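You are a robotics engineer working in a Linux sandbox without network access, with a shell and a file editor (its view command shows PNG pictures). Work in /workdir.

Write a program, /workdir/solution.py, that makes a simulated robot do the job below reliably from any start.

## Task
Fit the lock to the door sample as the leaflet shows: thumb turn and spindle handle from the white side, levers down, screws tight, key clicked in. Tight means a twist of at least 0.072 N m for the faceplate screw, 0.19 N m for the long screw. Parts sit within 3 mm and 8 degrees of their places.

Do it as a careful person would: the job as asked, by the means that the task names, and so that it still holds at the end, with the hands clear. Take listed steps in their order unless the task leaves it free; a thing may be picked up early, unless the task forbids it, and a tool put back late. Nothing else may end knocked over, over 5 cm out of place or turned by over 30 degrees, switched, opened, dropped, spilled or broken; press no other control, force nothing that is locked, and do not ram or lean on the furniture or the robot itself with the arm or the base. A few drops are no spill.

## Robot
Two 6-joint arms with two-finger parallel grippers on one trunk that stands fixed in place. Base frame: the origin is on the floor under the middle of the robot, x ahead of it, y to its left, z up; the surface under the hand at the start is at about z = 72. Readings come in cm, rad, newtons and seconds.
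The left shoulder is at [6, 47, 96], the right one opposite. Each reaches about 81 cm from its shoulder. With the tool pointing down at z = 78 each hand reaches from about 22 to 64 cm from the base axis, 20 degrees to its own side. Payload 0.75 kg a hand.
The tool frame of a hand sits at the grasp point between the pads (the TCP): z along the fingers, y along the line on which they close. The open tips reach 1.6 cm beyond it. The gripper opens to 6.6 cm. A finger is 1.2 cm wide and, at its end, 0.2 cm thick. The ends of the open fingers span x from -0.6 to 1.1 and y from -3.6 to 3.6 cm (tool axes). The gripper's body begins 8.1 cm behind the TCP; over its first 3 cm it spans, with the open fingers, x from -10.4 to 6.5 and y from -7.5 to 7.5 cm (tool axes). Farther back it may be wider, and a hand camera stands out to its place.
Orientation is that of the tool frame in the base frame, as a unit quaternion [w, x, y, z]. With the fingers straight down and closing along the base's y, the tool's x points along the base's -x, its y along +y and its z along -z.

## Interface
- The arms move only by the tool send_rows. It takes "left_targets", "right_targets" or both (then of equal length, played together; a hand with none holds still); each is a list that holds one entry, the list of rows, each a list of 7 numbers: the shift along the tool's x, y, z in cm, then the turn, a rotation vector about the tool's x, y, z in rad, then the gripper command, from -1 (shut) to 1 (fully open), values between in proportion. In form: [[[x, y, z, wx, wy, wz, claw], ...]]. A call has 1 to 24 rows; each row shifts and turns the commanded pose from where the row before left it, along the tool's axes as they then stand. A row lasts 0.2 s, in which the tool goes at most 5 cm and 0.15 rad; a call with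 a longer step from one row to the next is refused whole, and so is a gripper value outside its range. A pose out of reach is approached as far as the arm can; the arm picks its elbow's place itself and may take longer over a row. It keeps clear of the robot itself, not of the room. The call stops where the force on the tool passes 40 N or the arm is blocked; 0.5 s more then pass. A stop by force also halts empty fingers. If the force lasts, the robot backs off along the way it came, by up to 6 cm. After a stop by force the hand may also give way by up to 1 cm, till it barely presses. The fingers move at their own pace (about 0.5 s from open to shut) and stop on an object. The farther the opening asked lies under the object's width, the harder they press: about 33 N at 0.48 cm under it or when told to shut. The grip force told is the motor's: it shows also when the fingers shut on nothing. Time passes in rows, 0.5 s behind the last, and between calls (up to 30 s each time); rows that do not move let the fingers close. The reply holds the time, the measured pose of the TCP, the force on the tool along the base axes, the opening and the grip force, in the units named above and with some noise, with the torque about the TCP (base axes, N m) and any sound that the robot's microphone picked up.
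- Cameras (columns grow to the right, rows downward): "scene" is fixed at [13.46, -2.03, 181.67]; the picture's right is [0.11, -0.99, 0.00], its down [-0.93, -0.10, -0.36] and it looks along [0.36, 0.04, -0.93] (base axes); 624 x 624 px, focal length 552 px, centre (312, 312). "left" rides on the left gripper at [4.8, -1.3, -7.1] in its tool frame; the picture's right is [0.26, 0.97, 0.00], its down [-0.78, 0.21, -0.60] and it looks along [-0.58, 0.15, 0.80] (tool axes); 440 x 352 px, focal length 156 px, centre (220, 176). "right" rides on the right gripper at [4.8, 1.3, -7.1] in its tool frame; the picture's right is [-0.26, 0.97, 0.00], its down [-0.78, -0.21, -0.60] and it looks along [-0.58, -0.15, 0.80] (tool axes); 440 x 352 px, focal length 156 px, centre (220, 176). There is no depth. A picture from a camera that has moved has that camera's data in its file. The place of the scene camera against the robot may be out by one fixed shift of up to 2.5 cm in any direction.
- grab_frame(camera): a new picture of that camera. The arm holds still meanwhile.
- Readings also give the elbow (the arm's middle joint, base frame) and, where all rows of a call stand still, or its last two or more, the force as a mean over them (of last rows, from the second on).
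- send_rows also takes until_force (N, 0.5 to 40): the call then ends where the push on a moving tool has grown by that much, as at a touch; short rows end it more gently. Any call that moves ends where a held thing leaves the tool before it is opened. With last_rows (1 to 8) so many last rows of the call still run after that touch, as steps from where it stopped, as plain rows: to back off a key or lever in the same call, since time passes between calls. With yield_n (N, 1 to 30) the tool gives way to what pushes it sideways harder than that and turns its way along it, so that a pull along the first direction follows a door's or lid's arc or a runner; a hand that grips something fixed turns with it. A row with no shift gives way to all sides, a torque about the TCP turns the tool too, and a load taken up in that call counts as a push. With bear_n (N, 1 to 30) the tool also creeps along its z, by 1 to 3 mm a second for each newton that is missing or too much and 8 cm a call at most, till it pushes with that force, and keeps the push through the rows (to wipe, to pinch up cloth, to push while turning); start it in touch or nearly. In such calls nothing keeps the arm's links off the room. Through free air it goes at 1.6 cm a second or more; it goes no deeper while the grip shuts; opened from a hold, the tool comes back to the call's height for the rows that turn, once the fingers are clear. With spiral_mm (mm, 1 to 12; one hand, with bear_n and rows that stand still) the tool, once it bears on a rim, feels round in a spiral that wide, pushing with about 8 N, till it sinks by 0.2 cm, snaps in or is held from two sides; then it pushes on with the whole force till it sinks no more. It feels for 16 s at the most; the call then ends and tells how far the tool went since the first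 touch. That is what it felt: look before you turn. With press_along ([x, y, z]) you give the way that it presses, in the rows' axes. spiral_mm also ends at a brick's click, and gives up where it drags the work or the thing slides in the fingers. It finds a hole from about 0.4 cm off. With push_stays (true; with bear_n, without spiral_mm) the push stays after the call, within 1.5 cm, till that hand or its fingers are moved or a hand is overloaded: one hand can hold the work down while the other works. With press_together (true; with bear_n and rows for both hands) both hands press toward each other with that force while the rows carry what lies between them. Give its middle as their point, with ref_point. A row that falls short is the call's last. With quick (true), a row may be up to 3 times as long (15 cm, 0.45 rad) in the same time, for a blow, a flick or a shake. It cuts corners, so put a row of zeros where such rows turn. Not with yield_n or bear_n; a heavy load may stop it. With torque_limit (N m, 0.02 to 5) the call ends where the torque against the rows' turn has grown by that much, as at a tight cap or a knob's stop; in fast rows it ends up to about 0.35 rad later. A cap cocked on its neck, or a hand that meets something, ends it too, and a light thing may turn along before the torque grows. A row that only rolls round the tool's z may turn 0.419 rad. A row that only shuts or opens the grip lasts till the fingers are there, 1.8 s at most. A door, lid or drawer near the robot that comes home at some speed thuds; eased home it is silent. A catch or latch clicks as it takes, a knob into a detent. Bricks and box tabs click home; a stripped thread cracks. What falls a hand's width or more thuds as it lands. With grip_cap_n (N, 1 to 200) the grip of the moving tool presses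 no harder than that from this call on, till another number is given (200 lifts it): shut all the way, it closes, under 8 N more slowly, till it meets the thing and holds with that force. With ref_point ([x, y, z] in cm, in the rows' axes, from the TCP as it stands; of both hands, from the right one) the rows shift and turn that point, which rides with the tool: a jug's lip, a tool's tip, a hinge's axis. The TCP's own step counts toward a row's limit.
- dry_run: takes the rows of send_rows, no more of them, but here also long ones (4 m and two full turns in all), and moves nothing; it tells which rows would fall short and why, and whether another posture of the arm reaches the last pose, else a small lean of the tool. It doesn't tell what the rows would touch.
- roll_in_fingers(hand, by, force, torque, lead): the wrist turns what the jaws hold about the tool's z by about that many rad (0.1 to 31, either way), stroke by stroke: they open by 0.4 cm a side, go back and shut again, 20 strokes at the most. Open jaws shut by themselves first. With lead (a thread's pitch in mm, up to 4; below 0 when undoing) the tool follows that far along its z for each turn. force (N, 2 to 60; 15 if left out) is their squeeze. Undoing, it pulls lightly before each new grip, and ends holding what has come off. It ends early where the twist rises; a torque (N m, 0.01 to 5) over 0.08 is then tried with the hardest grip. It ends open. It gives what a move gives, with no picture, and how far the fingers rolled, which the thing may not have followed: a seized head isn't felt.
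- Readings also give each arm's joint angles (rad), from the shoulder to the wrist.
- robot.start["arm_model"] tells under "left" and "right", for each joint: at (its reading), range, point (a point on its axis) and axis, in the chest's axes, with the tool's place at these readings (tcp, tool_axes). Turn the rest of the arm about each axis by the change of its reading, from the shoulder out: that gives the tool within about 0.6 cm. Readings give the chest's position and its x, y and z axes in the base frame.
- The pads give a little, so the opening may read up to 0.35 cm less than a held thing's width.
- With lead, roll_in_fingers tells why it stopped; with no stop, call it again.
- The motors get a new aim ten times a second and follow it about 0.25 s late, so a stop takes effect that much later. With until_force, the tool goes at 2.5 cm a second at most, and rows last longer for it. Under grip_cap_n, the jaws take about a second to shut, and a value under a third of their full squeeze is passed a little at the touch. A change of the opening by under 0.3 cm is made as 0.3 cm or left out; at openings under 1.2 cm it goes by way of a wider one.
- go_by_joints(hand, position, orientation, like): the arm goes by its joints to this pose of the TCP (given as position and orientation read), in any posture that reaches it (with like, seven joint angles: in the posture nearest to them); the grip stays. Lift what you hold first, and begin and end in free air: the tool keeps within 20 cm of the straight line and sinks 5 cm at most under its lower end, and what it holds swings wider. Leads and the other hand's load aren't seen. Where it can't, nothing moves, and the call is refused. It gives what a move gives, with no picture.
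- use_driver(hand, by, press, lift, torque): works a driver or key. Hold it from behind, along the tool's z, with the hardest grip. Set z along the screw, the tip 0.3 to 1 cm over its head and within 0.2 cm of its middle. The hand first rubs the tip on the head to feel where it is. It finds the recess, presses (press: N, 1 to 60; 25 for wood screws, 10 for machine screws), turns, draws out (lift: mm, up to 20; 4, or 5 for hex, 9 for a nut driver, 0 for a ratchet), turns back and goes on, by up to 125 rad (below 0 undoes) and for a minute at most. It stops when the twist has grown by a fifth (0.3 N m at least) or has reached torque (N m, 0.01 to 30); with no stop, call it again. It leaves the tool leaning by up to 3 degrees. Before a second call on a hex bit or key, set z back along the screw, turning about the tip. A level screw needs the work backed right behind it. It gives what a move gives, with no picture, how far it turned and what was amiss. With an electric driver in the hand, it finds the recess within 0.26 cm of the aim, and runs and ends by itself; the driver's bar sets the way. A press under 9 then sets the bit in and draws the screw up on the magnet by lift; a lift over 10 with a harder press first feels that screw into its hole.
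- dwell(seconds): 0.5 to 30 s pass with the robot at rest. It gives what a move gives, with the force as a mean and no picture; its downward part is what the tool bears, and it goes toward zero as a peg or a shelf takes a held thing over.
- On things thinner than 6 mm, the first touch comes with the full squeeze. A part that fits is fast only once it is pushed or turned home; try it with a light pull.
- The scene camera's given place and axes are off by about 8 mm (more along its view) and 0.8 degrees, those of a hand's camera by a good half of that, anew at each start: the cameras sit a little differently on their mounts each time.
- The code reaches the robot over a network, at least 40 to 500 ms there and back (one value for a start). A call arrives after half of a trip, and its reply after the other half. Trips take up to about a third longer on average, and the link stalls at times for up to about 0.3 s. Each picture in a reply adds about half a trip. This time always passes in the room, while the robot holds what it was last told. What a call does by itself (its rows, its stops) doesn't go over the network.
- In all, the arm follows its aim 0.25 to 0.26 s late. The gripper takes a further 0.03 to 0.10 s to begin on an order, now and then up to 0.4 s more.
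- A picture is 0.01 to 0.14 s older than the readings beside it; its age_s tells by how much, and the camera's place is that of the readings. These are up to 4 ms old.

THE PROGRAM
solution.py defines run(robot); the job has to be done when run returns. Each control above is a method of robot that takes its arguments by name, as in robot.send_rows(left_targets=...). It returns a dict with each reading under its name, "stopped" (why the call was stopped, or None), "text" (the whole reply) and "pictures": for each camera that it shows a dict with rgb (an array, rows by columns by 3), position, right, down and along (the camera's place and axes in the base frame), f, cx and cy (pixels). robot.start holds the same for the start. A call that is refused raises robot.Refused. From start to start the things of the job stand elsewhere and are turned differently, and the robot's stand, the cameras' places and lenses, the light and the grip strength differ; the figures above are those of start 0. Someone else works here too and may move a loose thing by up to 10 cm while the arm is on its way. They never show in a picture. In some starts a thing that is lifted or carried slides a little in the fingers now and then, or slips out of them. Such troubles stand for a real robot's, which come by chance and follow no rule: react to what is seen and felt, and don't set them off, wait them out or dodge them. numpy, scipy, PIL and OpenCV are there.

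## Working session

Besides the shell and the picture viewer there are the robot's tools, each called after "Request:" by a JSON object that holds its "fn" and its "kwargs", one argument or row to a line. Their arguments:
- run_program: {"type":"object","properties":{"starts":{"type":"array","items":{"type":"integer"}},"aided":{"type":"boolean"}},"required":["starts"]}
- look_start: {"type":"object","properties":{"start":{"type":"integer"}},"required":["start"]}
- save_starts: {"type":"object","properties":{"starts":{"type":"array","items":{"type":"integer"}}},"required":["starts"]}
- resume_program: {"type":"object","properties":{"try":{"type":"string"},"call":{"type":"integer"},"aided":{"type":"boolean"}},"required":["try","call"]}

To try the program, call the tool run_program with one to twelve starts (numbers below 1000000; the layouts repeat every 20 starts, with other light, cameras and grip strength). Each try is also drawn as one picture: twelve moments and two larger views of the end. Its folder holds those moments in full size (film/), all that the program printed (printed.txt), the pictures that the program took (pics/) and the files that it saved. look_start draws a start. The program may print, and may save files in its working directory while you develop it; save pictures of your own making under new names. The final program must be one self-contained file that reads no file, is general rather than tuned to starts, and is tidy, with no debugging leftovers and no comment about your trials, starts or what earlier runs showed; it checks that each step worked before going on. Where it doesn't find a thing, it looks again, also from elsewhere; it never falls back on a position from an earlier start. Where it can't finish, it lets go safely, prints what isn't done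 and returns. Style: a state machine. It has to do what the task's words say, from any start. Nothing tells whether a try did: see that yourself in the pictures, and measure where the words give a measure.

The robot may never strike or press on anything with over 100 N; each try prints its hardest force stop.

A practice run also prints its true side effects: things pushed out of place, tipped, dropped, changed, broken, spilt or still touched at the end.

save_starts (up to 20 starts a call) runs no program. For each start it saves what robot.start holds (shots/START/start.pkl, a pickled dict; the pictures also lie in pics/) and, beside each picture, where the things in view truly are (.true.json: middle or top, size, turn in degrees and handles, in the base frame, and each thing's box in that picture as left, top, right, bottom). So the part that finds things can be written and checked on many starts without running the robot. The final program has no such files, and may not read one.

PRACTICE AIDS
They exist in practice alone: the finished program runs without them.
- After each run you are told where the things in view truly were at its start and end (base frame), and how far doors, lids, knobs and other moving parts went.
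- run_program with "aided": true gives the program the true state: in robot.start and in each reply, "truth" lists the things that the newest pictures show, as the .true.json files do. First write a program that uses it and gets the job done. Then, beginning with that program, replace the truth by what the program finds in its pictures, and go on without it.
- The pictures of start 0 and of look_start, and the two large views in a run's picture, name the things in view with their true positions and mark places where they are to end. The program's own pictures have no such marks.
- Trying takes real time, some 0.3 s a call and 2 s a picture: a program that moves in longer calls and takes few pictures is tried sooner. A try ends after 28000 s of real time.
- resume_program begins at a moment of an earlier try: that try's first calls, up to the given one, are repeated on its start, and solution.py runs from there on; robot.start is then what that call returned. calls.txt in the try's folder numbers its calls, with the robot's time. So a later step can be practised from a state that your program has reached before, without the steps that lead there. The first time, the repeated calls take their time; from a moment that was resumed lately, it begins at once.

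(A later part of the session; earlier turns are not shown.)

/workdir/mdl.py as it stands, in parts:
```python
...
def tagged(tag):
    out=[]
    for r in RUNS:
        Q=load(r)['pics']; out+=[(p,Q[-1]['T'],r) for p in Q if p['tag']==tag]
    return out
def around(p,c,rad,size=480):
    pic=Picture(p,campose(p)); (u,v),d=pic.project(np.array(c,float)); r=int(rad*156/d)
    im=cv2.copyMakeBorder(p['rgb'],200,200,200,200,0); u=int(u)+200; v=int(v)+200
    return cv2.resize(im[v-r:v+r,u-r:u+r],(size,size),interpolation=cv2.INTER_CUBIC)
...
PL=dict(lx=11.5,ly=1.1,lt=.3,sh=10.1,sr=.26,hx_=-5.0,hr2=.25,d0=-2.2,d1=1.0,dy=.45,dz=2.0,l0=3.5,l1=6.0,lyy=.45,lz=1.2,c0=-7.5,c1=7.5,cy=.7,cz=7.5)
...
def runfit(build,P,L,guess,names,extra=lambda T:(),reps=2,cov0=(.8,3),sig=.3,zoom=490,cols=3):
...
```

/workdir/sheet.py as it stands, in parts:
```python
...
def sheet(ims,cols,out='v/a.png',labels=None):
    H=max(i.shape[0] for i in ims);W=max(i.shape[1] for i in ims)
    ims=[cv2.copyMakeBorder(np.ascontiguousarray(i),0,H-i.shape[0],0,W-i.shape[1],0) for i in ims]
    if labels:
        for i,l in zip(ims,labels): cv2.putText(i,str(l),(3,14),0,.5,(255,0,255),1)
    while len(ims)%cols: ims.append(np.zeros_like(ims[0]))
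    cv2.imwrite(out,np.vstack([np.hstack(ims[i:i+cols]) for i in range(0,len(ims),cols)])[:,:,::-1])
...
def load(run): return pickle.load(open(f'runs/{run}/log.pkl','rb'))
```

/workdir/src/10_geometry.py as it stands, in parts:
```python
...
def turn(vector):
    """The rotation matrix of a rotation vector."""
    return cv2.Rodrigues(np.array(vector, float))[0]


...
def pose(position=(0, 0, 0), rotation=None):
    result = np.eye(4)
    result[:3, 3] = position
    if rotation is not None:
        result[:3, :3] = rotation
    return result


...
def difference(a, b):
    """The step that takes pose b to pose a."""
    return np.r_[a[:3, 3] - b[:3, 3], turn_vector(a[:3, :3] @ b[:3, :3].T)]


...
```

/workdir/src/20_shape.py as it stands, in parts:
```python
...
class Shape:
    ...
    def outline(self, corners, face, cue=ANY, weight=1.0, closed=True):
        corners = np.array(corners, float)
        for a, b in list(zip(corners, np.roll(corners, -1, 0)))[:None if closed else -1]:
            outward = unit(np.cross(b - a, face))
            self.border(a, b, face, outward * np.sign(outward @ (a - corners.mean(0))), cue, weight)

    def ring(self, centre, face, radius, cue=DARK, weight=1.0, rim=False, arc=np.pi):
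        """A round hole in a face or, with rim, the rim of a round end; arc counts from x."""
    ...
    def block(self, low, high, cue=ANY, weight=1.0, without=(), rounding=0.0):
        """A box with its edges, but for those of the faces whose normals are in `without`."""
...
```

View /workdir/v/a.png

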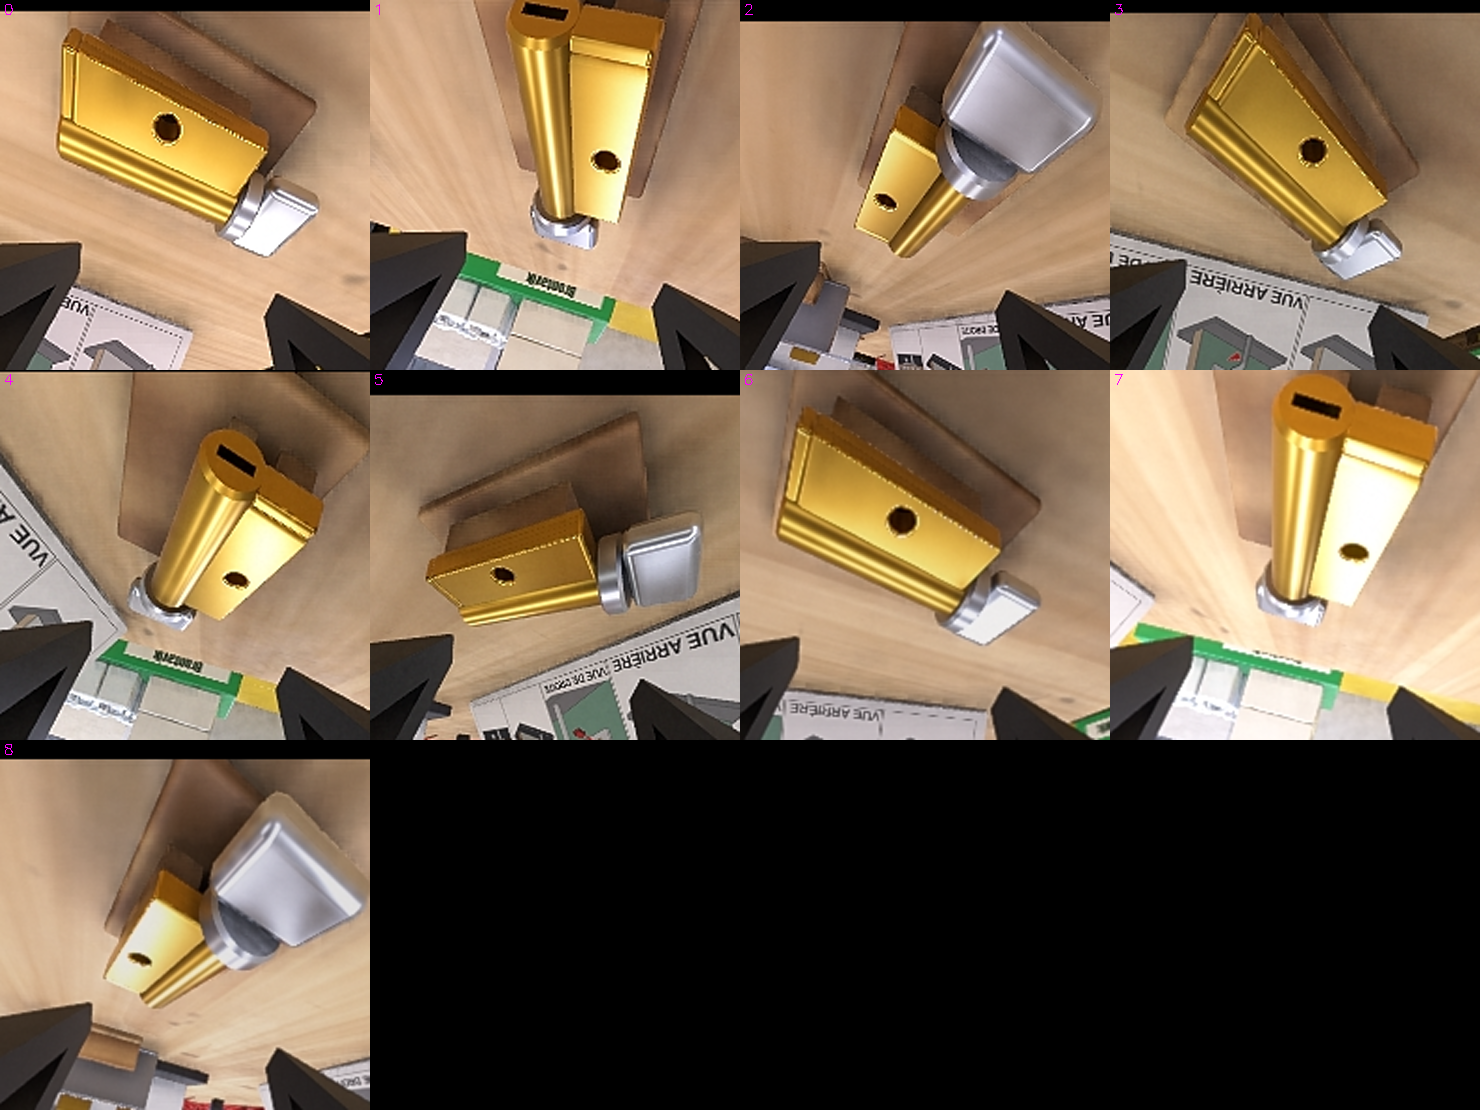

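View /workdir/v/b.png

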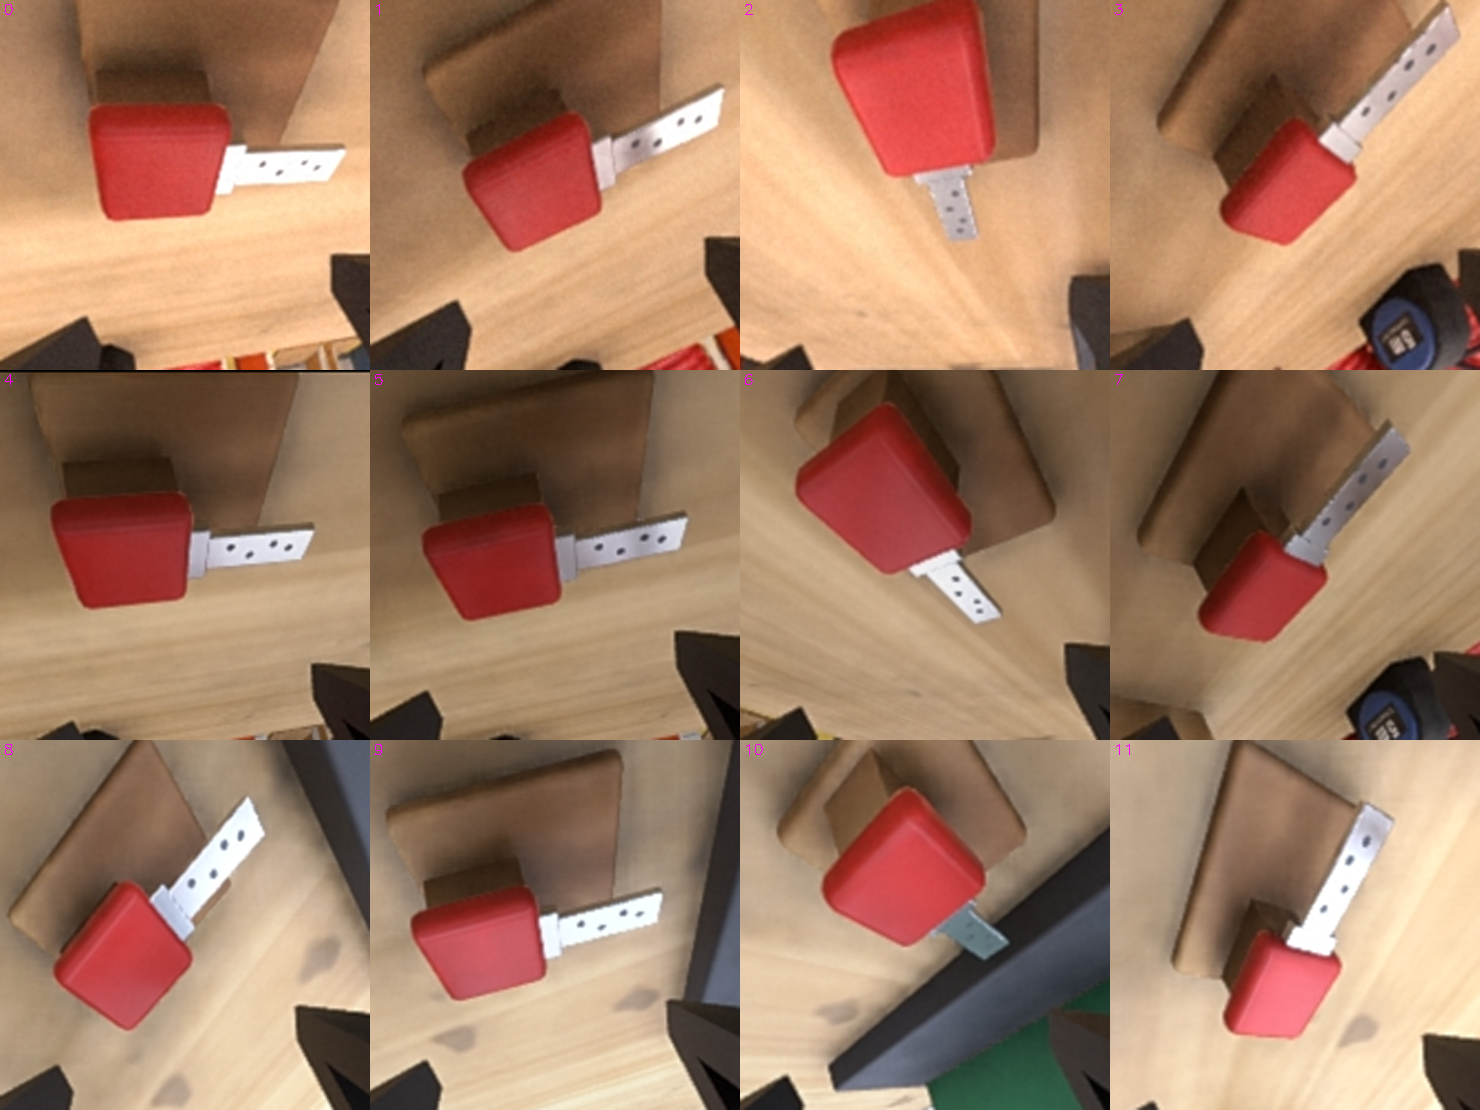

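```bash
cd /workdir && cat >> mdl.py <<'EOF'
PL.update(l0=4.3,l1=7.25,lyy=.28,cy=.65,cz=7.35,ly=1.11)
PC=dict(n0=-3.2,n1=3.2,br=.85,tl=2.48,th=.5,col=1.25,co1=3.8,tt1=5.8,tw_=1.5,tth=.4,sx_=1.7,sr_=.3,st=.5)
def cyl(P):
    globals().update(P); s=Shape(); s.STEP=.12
    s.rod((0,n0,0),(0,n1,0),br,WARM); s.ring((0,n0,0),-Y,br,WARM,rim=True)
    s.block((-tl,n0+st,-th),(-.6,n1,th),WARM,without=[X]); s.box((-tl+.1,n0,-th+.1),(0,0,th-.1))
    s.ring((-sx_,0,th),Z,sr_,DARK,2)
    s.rod((0,n1,0),(0,co1,0),col,GREY); s.ring((0,n1,0),-Y,col,GREY,rim=True); s.ring((0,co1,0),Y,col,GREY,rim=True)
    s.block((-tw_,co1,-tth),(tw_,tt1,tth),GREY,rounding=.2)
    return s
PK=dict(k0=-2.9,k1=-.45,kw=1.25,kh=.4,sw=.55,shh=.2,bw=.42,bh=.12,bl=2.6)
def key(P):
    globals().update(P); s=Shape(); s.STEP=.1
    s.block((-kw,k0,-kh),(kw,k1,kh),RED,rounding=.2)
    s.block((-sw,k1,-shh),(sw,0,shh),GREY,.5,without=[-Y]); s.block((-bw,0,-bh),(bw,bl,bh),GREY,without=[-Y])
    return s
EOF
cat > t9.py <<'EOF'
from mdl import *
def g(T):
    return pose(T['lock cylinder']['centre'],turn(Z*DEG*(T['cylinder rest']['yaw']+90)))@pose((.5,-1.3,0))
P,obs=runfit(cyl,PC,tagged('lock cylinder'),g,[k for k in PC if k not in('tt1',)],cov0=(.7,2),zoom=370,cols=5)
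os.rename('v/a.png','v/b.png')
def g(T):
    return pose(T['door key']['centre'],turn(Z*DEG*(T['door key']['yaw']+90)))@pose((0,.15,0))
P,obs=runfit(key,PK,tagged('door key'),g,[k for k in PK if k not in('k0','bl')],cov0=(.7,2),zoom=300,cols=6)
sheet([cv2.imread('v/b.png')[:,:,::-1],cv2.imread('v/a.png')[:,:,::-1]],1)
L=tagged('spindle handle'); M=tagged('socket handle')
sheet([around(p,T['spindle handle']['centre'],10,370) for p,T,r in L]+[around(p,T['socket handle']['centre'],8,370) for p,T,r in M],4,'v/b.png',labels=range(20))
print([(T['spindle handle'],T['socket handle']) for p,T,r in L[::3]])
EOF
python3 t9.py
```

```text
n0=-3.179(0.023) n1=3.038(0.012) br=0.780(0.009) tl=2.496(0.014) th=0.454(0.007) col=1.225(0.011) co1=3.735(0.015) tw_=1.539(0.011) tth=0.419(0.010) sx_=1.757(0.013) sr_=0.382(0.005) st=0.430(0.014)
support [0.71 0.61 0.52 0.7  0.69 0.6  0.67 0.56 0.46]
n0=-3.077(0.023) n1=3.012(0.012) br=0.770(0.008) tl=2.481(0.014) th=0.443(0.007) col=1.220(0.011) co1=3.720(0.014) tw_=1.524(0.011) tth=0.448(0.009) sx_=1.744(0.013) sr_=0.380(0.005) st=0.354(0.014)
support [0.72 0.67 0.52 0.69 0.72 0.62 0.71 0.61 0.44]
k1=-0.264(0.009) kw=1.243(0.008) kh=0.366(0.004) sw=0.659(0.024) shh=0.074(0.020) bw=0.437(0.006) bh=0.020(0.005)
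support [0.61 0.58 0.75 0.51 0.65 0.71 0.72 0.67 0.72 0.69 0.61 0.68]
k1=-0.259(0.008) kw=1.241(0.008) kh=0.364(0.004) sw=0.612(0.023) shh=0.030(0.020) bw=0.437(0.006) bh=0.018(0.005)
support [0.66 0.65 0.76 0.58 0.65 0.71 0.73 0.66 0.74 0.7  0.62 0.67]
[({'name': 'spindle handle', 'centre': [43.4, 37.2, 72.9], 'size': [11.8, 1.9, 13.2], 'yaw': 12.0, 'tilt': 90, 'foot_top_z': [72.0, 73.9]}, {'name': 'socket handle', 'centre': [35.9, -19.5, 72.9], 'size': [11.8, 1.9, 5.6], 'yaw': 26.0, 'tilt': 90, 'foot_top_z': [72.0, 73.9]}), ({'name': 'spindle handle', 'centre': [41.7, 34.7, 72.9], 'size': [11.8, 1.9, 13.2], 'yaw': 2.0, 'tilt': 90, 'foot_top_z': [72.0, 73.9]}, {'name': 'socket handle', 'centre': [47.4, -21.6, 72.9], 'size': [11.8, 1.9, 5.6], 'yaw': 7.0, 'tilt': 90, 'foot_top_z': [72.0, 73.9]}), ({'name': 'spindle handle', 'centre': [41.2, 26.5, 72.9], 'size': [11.8, 1.9, 13.2], 'yaw': 11.0, 'tilt': 90, 'foot_top_z': [72.0, 73.9]}, {'name': 'socket handle', 'centre': [44.7, -22.6, 72.9], 'size': [11.8, 1.9, 5.6], 'yaw': 20.0, 'tilt': 90, 'foot_top_z': [72.0, 73.9]})]
```

View /workdir/v/a.png

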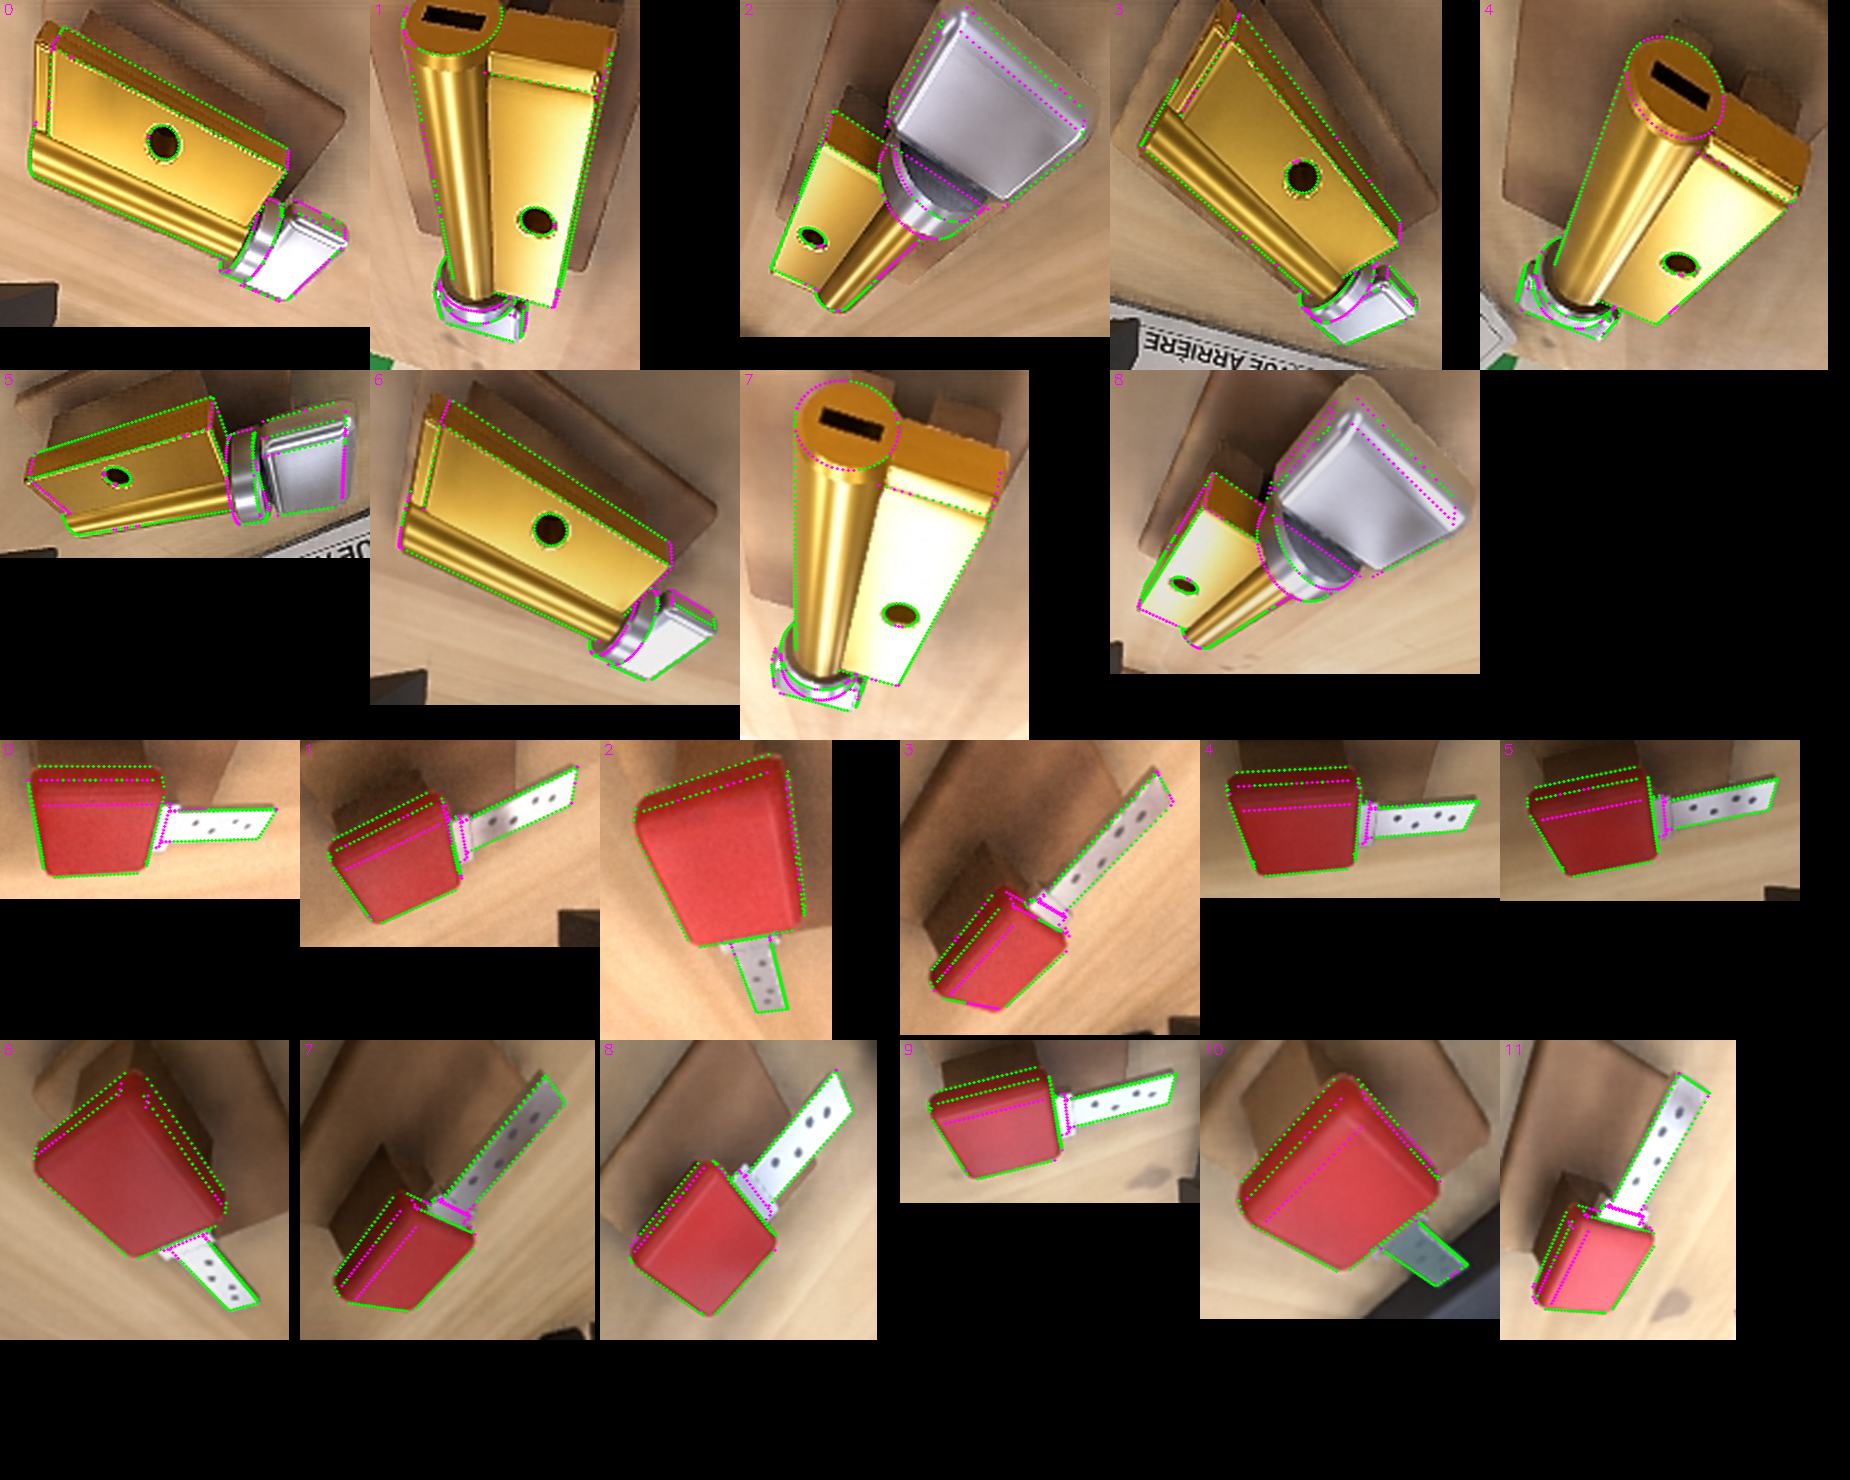

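View /workdir/v/b.png

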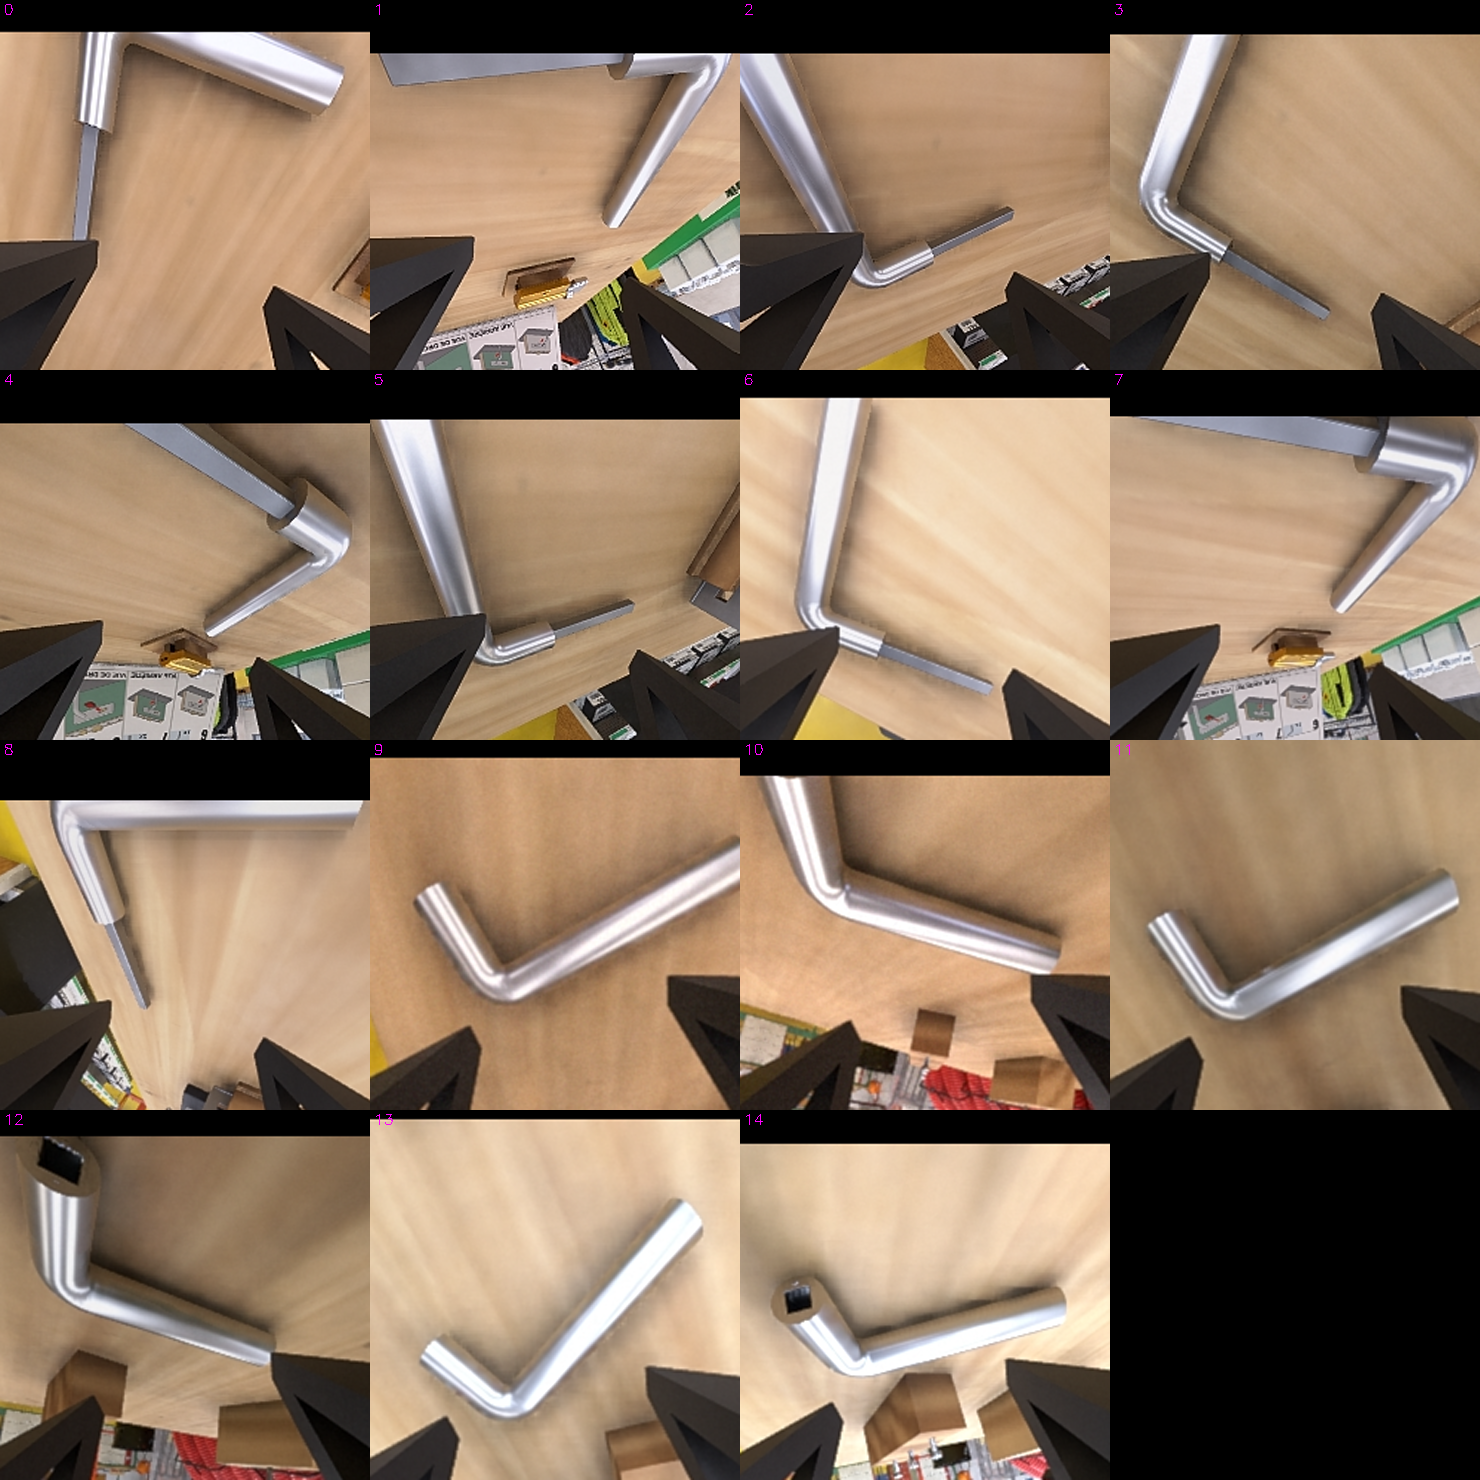

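```bash
cd /workdir && python3 -c "
from mdl import *
L=tagged('other')
ims=[around(p,p['last']['left_position']+np.array([0,0,8]),19,490) for p,T,r in L[:3]]
L=tagged('electric cross screwdriver')
ims+=[around(p,T['electric cross screwdriver']['centre']-np.array([0,0,4]),13,490) for p,T,r in L]
L=tagged('screw stand')
ims+=[around(p,T['screw stand']['centre']+np.array([0,0,2]),6.5,490) for p,T,r in L[:3]]
sheet(ims,3,labels=range(20))
for S in range(20):
    import json,glob
    T={}
    for f in glob.glob(f'shots/{S}/**/*.true.json',recursive=True):
        j=json.load(open(f)); j=j if isinstance(j,list) else j.get('things',j)
        for t in j: T[t['name']]=t
    print(S,[(n[:6],*np.round(T[n]['centre'][:2]).astype(int).tolist(),int(T[n]['yaw'])) for n in('door sample','mortise lock','cylinder rest','spindle handle','socket handle','key rest','screw stand','tool block') if n in T])
"
```

```text
0 [('door s', 52, 0, -90), ('mortis', 52, 18, -72), ('spindl', 43, 37, 12), ('socket', 36, -20, 26), ('screw ', 49, -38, -57)]
1 [('door s', 52, -5, -90), ('mortis', 51, 13, -69), ('spindl', 37, 31, -2), ('socket', 35, -20, 4), ('key re', 50, -25, -93), ('screw ', 48, -36, -81)]
2 [('door s', 57, 5, -90), ('mortis', 48, 20, -108), ('spindl', 46, 42, 5), ('socket', 40, -14, -10), ('screw ', 42, -33, -82)]
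3 [('door s', 57, 0, -90), ('mortis', 48, 19, -95), ('spindl', 48, 40, 34), ('socket', 43, -14, -6), ('key re', 60, -19, -107), ('screw ', 44, -35, -93)]
4 [('door s', 57, -5, -90), ('mortis', 48, 12, -116), ('spindl', 51, 36, 19), ('socket', 50, -22, 27), ('screw ', 45, -35, -88)]
5 [('door s', 57, 5, -90), ('mortis', 55, 26, -106), ('spindl', 40, 41, -7), ('socket', 53, -15, 21), ('screw ', 44, -32, -104)]
6 [('door s', 52, 10, -90), ('mortis', 58, 28, -99), ('cylind', 63, 41, -79), ('spindl', 38, 49, 7), ('socket', 40, -9, 0), ('key re', 54, -10, -63), ('screw ', 45, -24, -76)]
7 [('door s', 57, -5, -90), ('mortis', 54, 16, -78), ('spindl', 45, 34, -8), ('socket', 41, -22, 27), ('screw ', 44, -35, -94)]
8 [('door s', 57, -5, -90), ('mortis', 61, 17, -74), ('spindl', 46, 33, -20), ('socket', 50, -28, 20), ('key re', 55, -19, -80), ('screw ', 54, -41, -103), ('tool b', 70, -37, -90)]
9 [('door s', 52, 0, -90), ('mortis', 53, 20, -100), ('spindl', 41, 35, -32), ('socket', 45, -19, 33), ('key re', 59, -15, -119), ('screw ', 47, -38, -104)]
10 [('door s', 57, 5, -90), ('mortis', 63, 25, -68), ('spindl', 48, 43, 23), ('socket', 40, -12, 16), ('key re', 53, -19, -99), ('screw ', 44, -32, -51), ('tool b', 56, -30, -74)]
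11 [('door s', 52, 0, -90), ('mortis', 42, 17, -102), ('cylind', 54, 42, -111), ('spindl', 42, 35, 2), ('socket', 47, -22, 7), ('screw ', 46, -39, -95)]
12 [('door s', 52, 0, -90), ('mortis', 40, 18, -106), ('spindl', 37, 39, -8), ('socket', 41, -18, -10), ('key re', 55, -20, -53), ('screw ', 47, -32, -111)]
13 [('door s', 57, -5, -90), ('mortis', 55, 17, -77), ('spindl', 39, 31, -8), ('socket', 53, -22, -16), ('screw ', 47, -38, -104)]
14 [('door s', 57, 5, -90), ('mortis', 56, 22, -115), ('cylind', 61, 41, -98), ('spindl', 47, 36, 0), ('socket', 49, -11, -32), ('screw ', 42, -32, -63), ('tool b', 57, -31, -126)]
15 [('door s', 52, 5, -90), ('mortis', 58, 22, -64), ('spindl', 37, 38, -14), ('socket', 46, -10, -10), ('key re', 63, -15, -129), ('screw ', 46, -35, -118), ('tool b', 60, -27, -119)]
16 [('mortis', 54, 24, -98), ('spindl', 53, 42, 29), ('socket', 50, -9, 9), ('screw ', 46, -26, -54)]
17 [('door s', 57, 0, -90), ('mortis', 45, 22, -91), ('spindl', 45, 38, -1), ('socket', 50, -15, 10)]
18 [('door s', 57, -5, -90), ('mortis', 54, 9, -85), ('cylind', 56, 34, -98), ('spindl', 41, 26, 11), ('socket', 45, -23, 20), ('screw ', 45, -36, -103)]
19 [('door s', 57, 5, -90), ('mortis', 58, 25, -121), ('spindl', 46, 44, 21), ('socket', 42, -18, 17), ('key re', 53, -16, -60), ('screw ', 45, -33, -105), ('tool b', 58, -33, -56)]
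```

View /workdir/v/a.png

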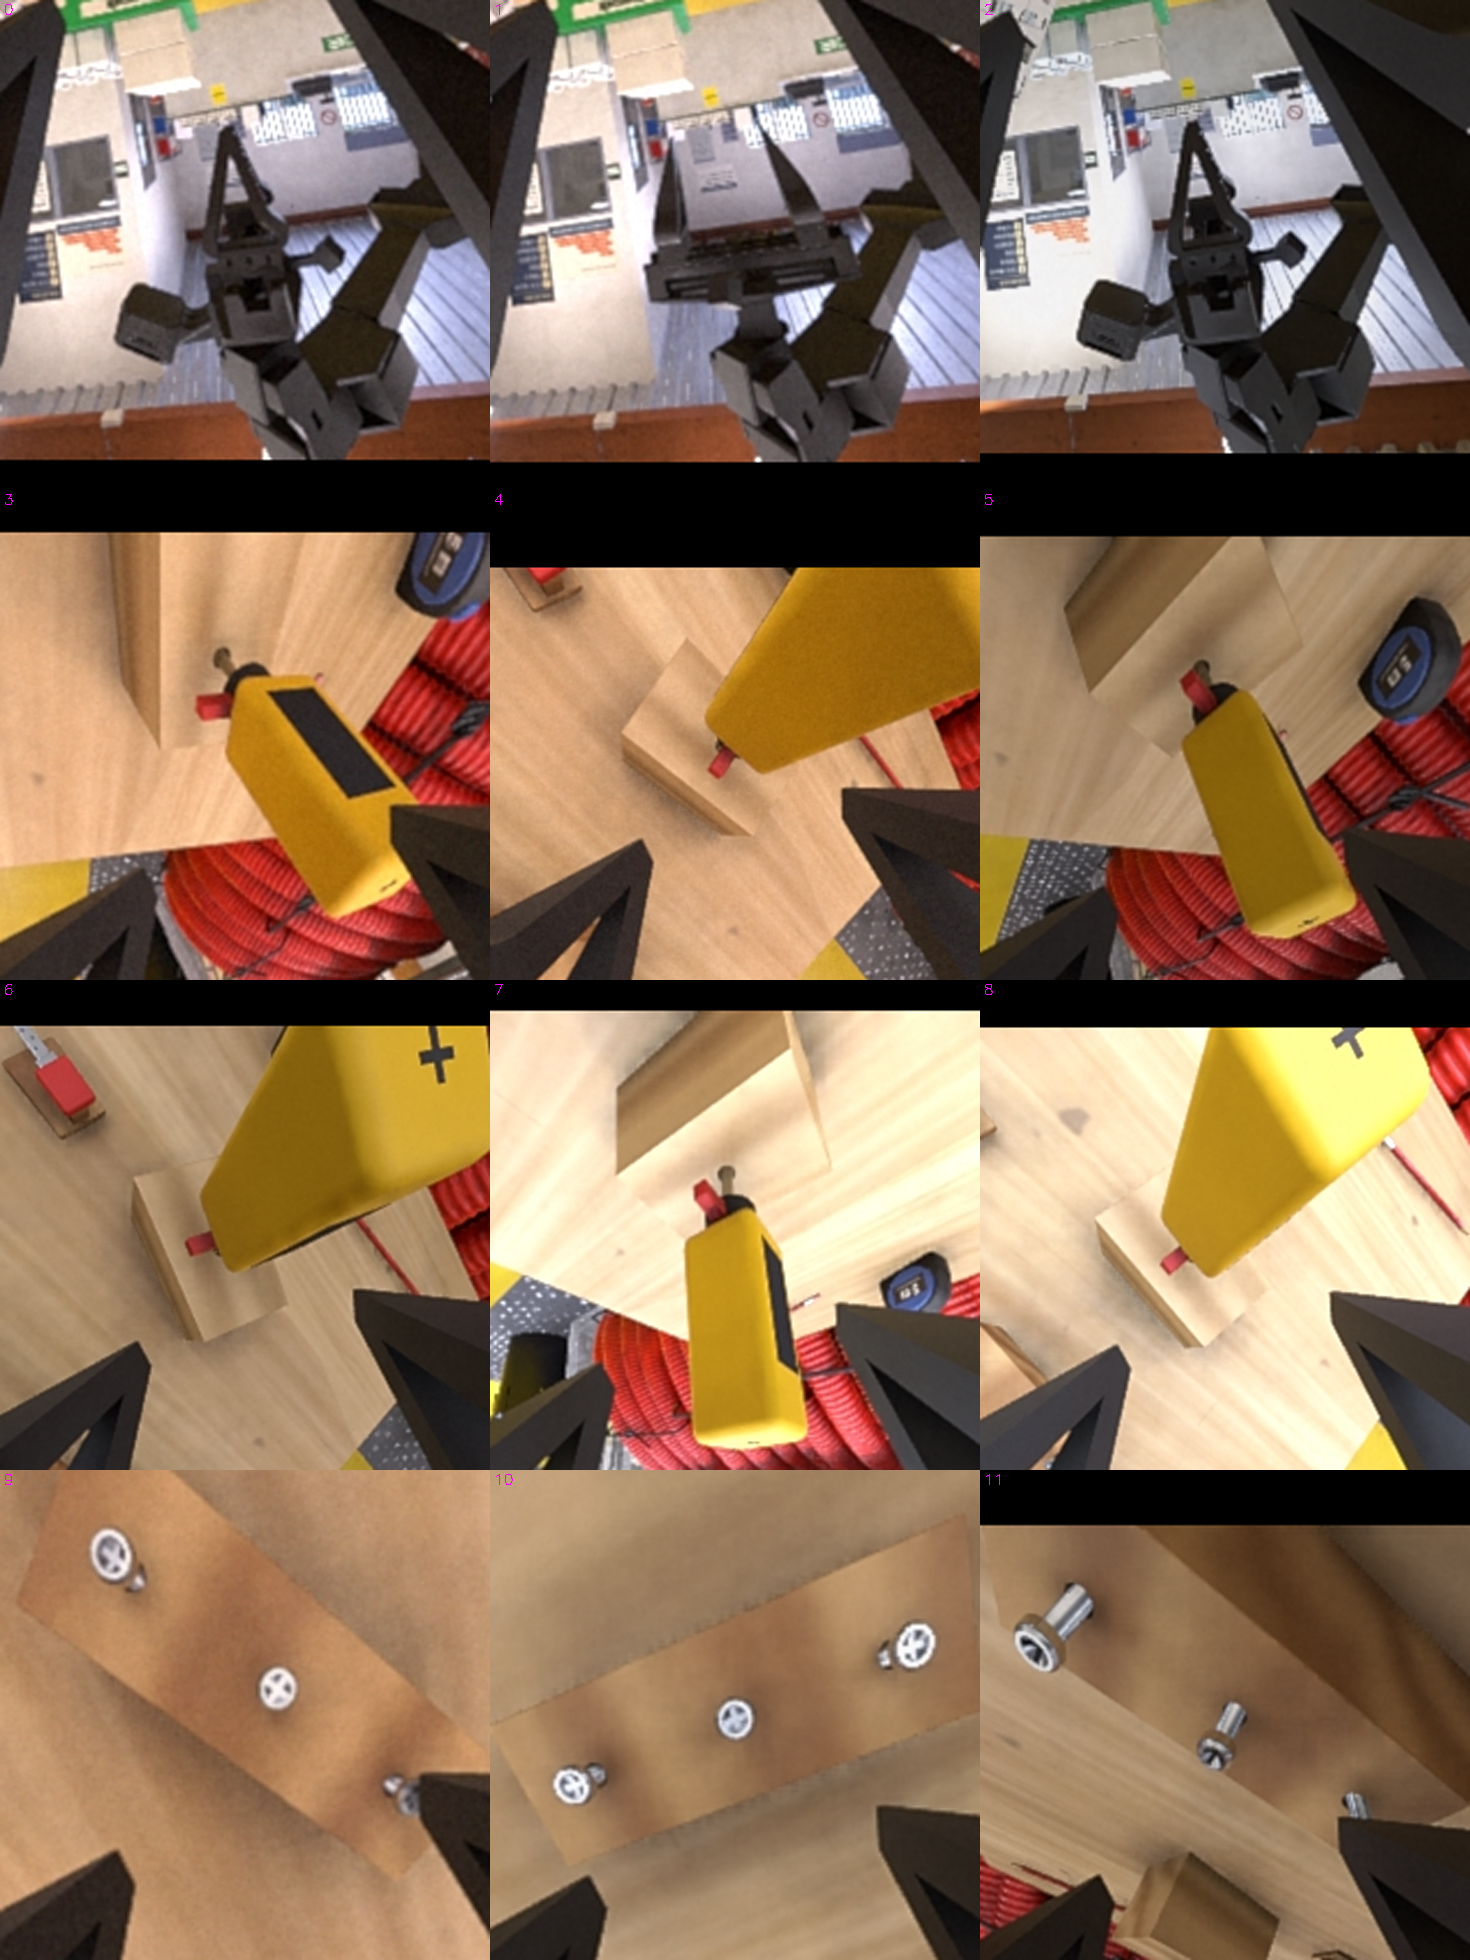

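```bash
cd /workdir && cat >> mdl.py <<'EOF'
PDR=dict(b0=8.6,b1=22.,bw_=2.1,nr=1.2,nz=7.2,sr2=.3,pa0=11.5,pa1=19.5,pw=1.3,barx=3.5,barz=10.2,barw=.45,barh=.45)
def driver(P):
    globals().update(P); s=Shape()
    s.block((-bw_,-bw_,b0),(bw_,bw_,b1),WARM,rounding=.45)
    s.rod((0,0,nz),(0,0,b0),nr,DARK); s.ring((0,0,nz),-Z,nr,DARK,rim=True); s.rod((0,0,6.4),(0,0,nz),sr2,ANY)
    for g in(-1,1): s.outline([(-pw,g*(bw_+.03),pa0),(pw,g*(bw_+.03),pa0),(pw,g*(bw_+.03),pa1),(-pw,g*(bw_+.03),pa1)],g*Y,DARK)
    s.block((-barx,-barw,barz-barh),(-2.1,barw,barz+barh),RED,without=[X])
    return s
PS=dict(ax_=2,ay_=6,ah=4.5,hr3=.45,hh=.35,ht=1.5,hl=1.8,sr3=.2,pitch=4.0)
def stand(P):
    globals().update(P); s=Shape(); s.STEP=.15
    s.block((-ax_,-ay_,-ah),(ax_,ay_,0),ANY,.3)
    for y,t in((pitch,ht),(0,ht),(-pitch,hl)):
        s.ring((0,y,t),Z,hr3,GREY,3); s.rod((0,y,t-hh),(0,y,t),hr3,ANY); s.rod((0,y,0),(0,y,t-hh),sr3,GREY,2)
    return s
PH=dict(tr=.75,ny=4.65,lz_=10.85,sq=.4,sl=7.6,bend=1.5)
def handle(P,spindle=True):
    globals().update(P); s=Shape()
    s.rod((0,0,0),(0,ny-bend,0),tr,GREY); s.rod((0,ny,-bend),(0,ny,-lz_),tr,GREY)
    s.ring((0,0,0),-Y,.93,GREY,rim=True); s.ring((0,ny,-lz_),-Z,.93,GREY,rim=True)
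    if spindle: s.block((-sq,-sl,-sq),(sq,0,sq),GREY,without=[Y])
    return s
EOF
cat > t9.py <<'EOF'
from mdl import *
def g(T):
    t=T['electric cross screwdriver']; return pose(np.r_[t['centre'][:2],72.6],turn(Z*DEG*(t['yaw']+90)))
P,obs=runfit(driver,PDR,tagged('electric cross screwdriver'),g,[k for k in PDR if k not in('b1','bw_')],cov0=(.7,2),zoom=370,cols=6)
a=cv2.imread('v/a.png')[:,:,::-1]
def g(T):
    t=T['screw stand']; return pose(np.r_[t['centre'][:2],76.5],turn(Z*DEG*(t['yaw']+90)))
P,obs=runfit(stand,PS,tagged('screw stand'),g,[k for k in PS if k not in('pitch',)],cov0=(.7,2),zoom=370,cols=5)
b=cv2.imread('v/a.png')[:,:,::-1]
def g(T):
    t=T['spindle handle']; return pose(t['centre'],turn(Z*DEG*t['yaw'])@turn(-Y*90*DEG))@pose((0,1.0,4.95))
P,obs=runfit(handle,PH,tagged('spindle handle'),g,[k for k in PH if k not in('sl',)],cov0=(.7,2),zoom=300,cols=9)
c=cv2.imread('v/a.png')[:,:,::-1]
for o in obs: d=difference(o['pose'],o['guess']); print(d[:3],d[3:]/DEG)
def g(T):
    t=T['socket handle']; return pose(t['centre'],turn(Z*DEG*(t['yaw']+180))@turn(Y*90*DEG))@pose((0,-2.8,4.95))
P,obs=runfit(lambda P:handle(P,False),PH,tagged('socket handle'),g,[],cov0=(.7,2),zoom=300,cols=6,reps=1)
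d=cv2.imread('v/a.png')[:,:,::-1]
cv2.imwrite('v/a.png',np.vstack([cv2.copyMakeBorder(np.ascontiguousarray(i[:,:1800]),0,0,0,max(0,1800-i.shape[1]),0) for i in(a,b,c,d)])[:,:,::-1])
EOF
python3 t9.py
```

```text
b0=8.795(0.100) nr=1.095(0.146) nz=7.305(0.219) sr2=0.300(0.300) pa0=11.546(0.152) pa1=19.131(0.108) pw=1.418(0.035) barx=3.305(0.063) barz=10.162(0.101) barw=0.391(0.021) barh=0.390(0.067)
support [0.52 0.59 0.63 0.55 0.63 0.67]
b0=8.714(0.116) nr=1.107(0.183) nz=7.322(0.243) sr2=0.300(0.300) pa0=11.469(0.095) pa1=19.029(0.059) pw=1.406(0.034) barx=3.300(0.049) barz=10.187(0.081) barw=0.385(0.020) barh=0.343(0.052)
support [0.53 0.61 0.62 0.55 0.63 0.69]
ax_=1.982(0.007) ay_=5.988(0.019) ah=4.540(0.066) hr3=0.419(0.003) hh=0.350(0.300) ht=1.429(0.019) hl=1.726(0.020) sr3=0.259(0.005)
support [0.79 0.79 0.71 0.81 0.75]
ax_=1.982(0.007) ay_=5.987(0.019) ah=4.533(0.066) hr3=0.418(0.003) hh=0.350(0.300) ht=1.426(0.019) hl=1.719(0.020) sr3=0.259(0.005)
support [0.79 0.79 0.71 0.81 0.75]
tr=0.718(0.008) ny=4.628(0.052) lz_=10.739(0.107) sq=0.365(0.005) bend=1.500(0.300)
support [0.6  0.57 0.59 0.71 0.55 0.55 0.66 0.5  0.3 ]
tr=0.697(0.008) ny=4.640(0.053) lz_=10.663(0.110) sq=0.358(0.005) bend=1.500(0.300)
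support [0.6  0.57 0.57 0.71 0.54 0.58 0.67 0.5  0.29]
[-0.254  0.178 -0.12 ] [-1.446 -0.75  -0.341]
[-0.544  0.632 -0.186] [0.861 1.304 0.496]
[ 0.809 -0.282  0.095] [ 0.503 -2.424 -0.322]
[-0.782  0.83  -0.689] [2.827 2.813 1.494]
[0.195 0.465 0.572] [1.925 0.415 3.312]
[ 0.333 -0.291  0.552] [-1.197  0.591  1.211]
[-0.94  -0.742 -0.05 ] [-0.389  0.555  4.518]
[-0.201  1.564 -1.436] [-1.5    0.372  4.606]
[ 0.143 -0.059  0.421] [-0.318  0.257  0.628]
```

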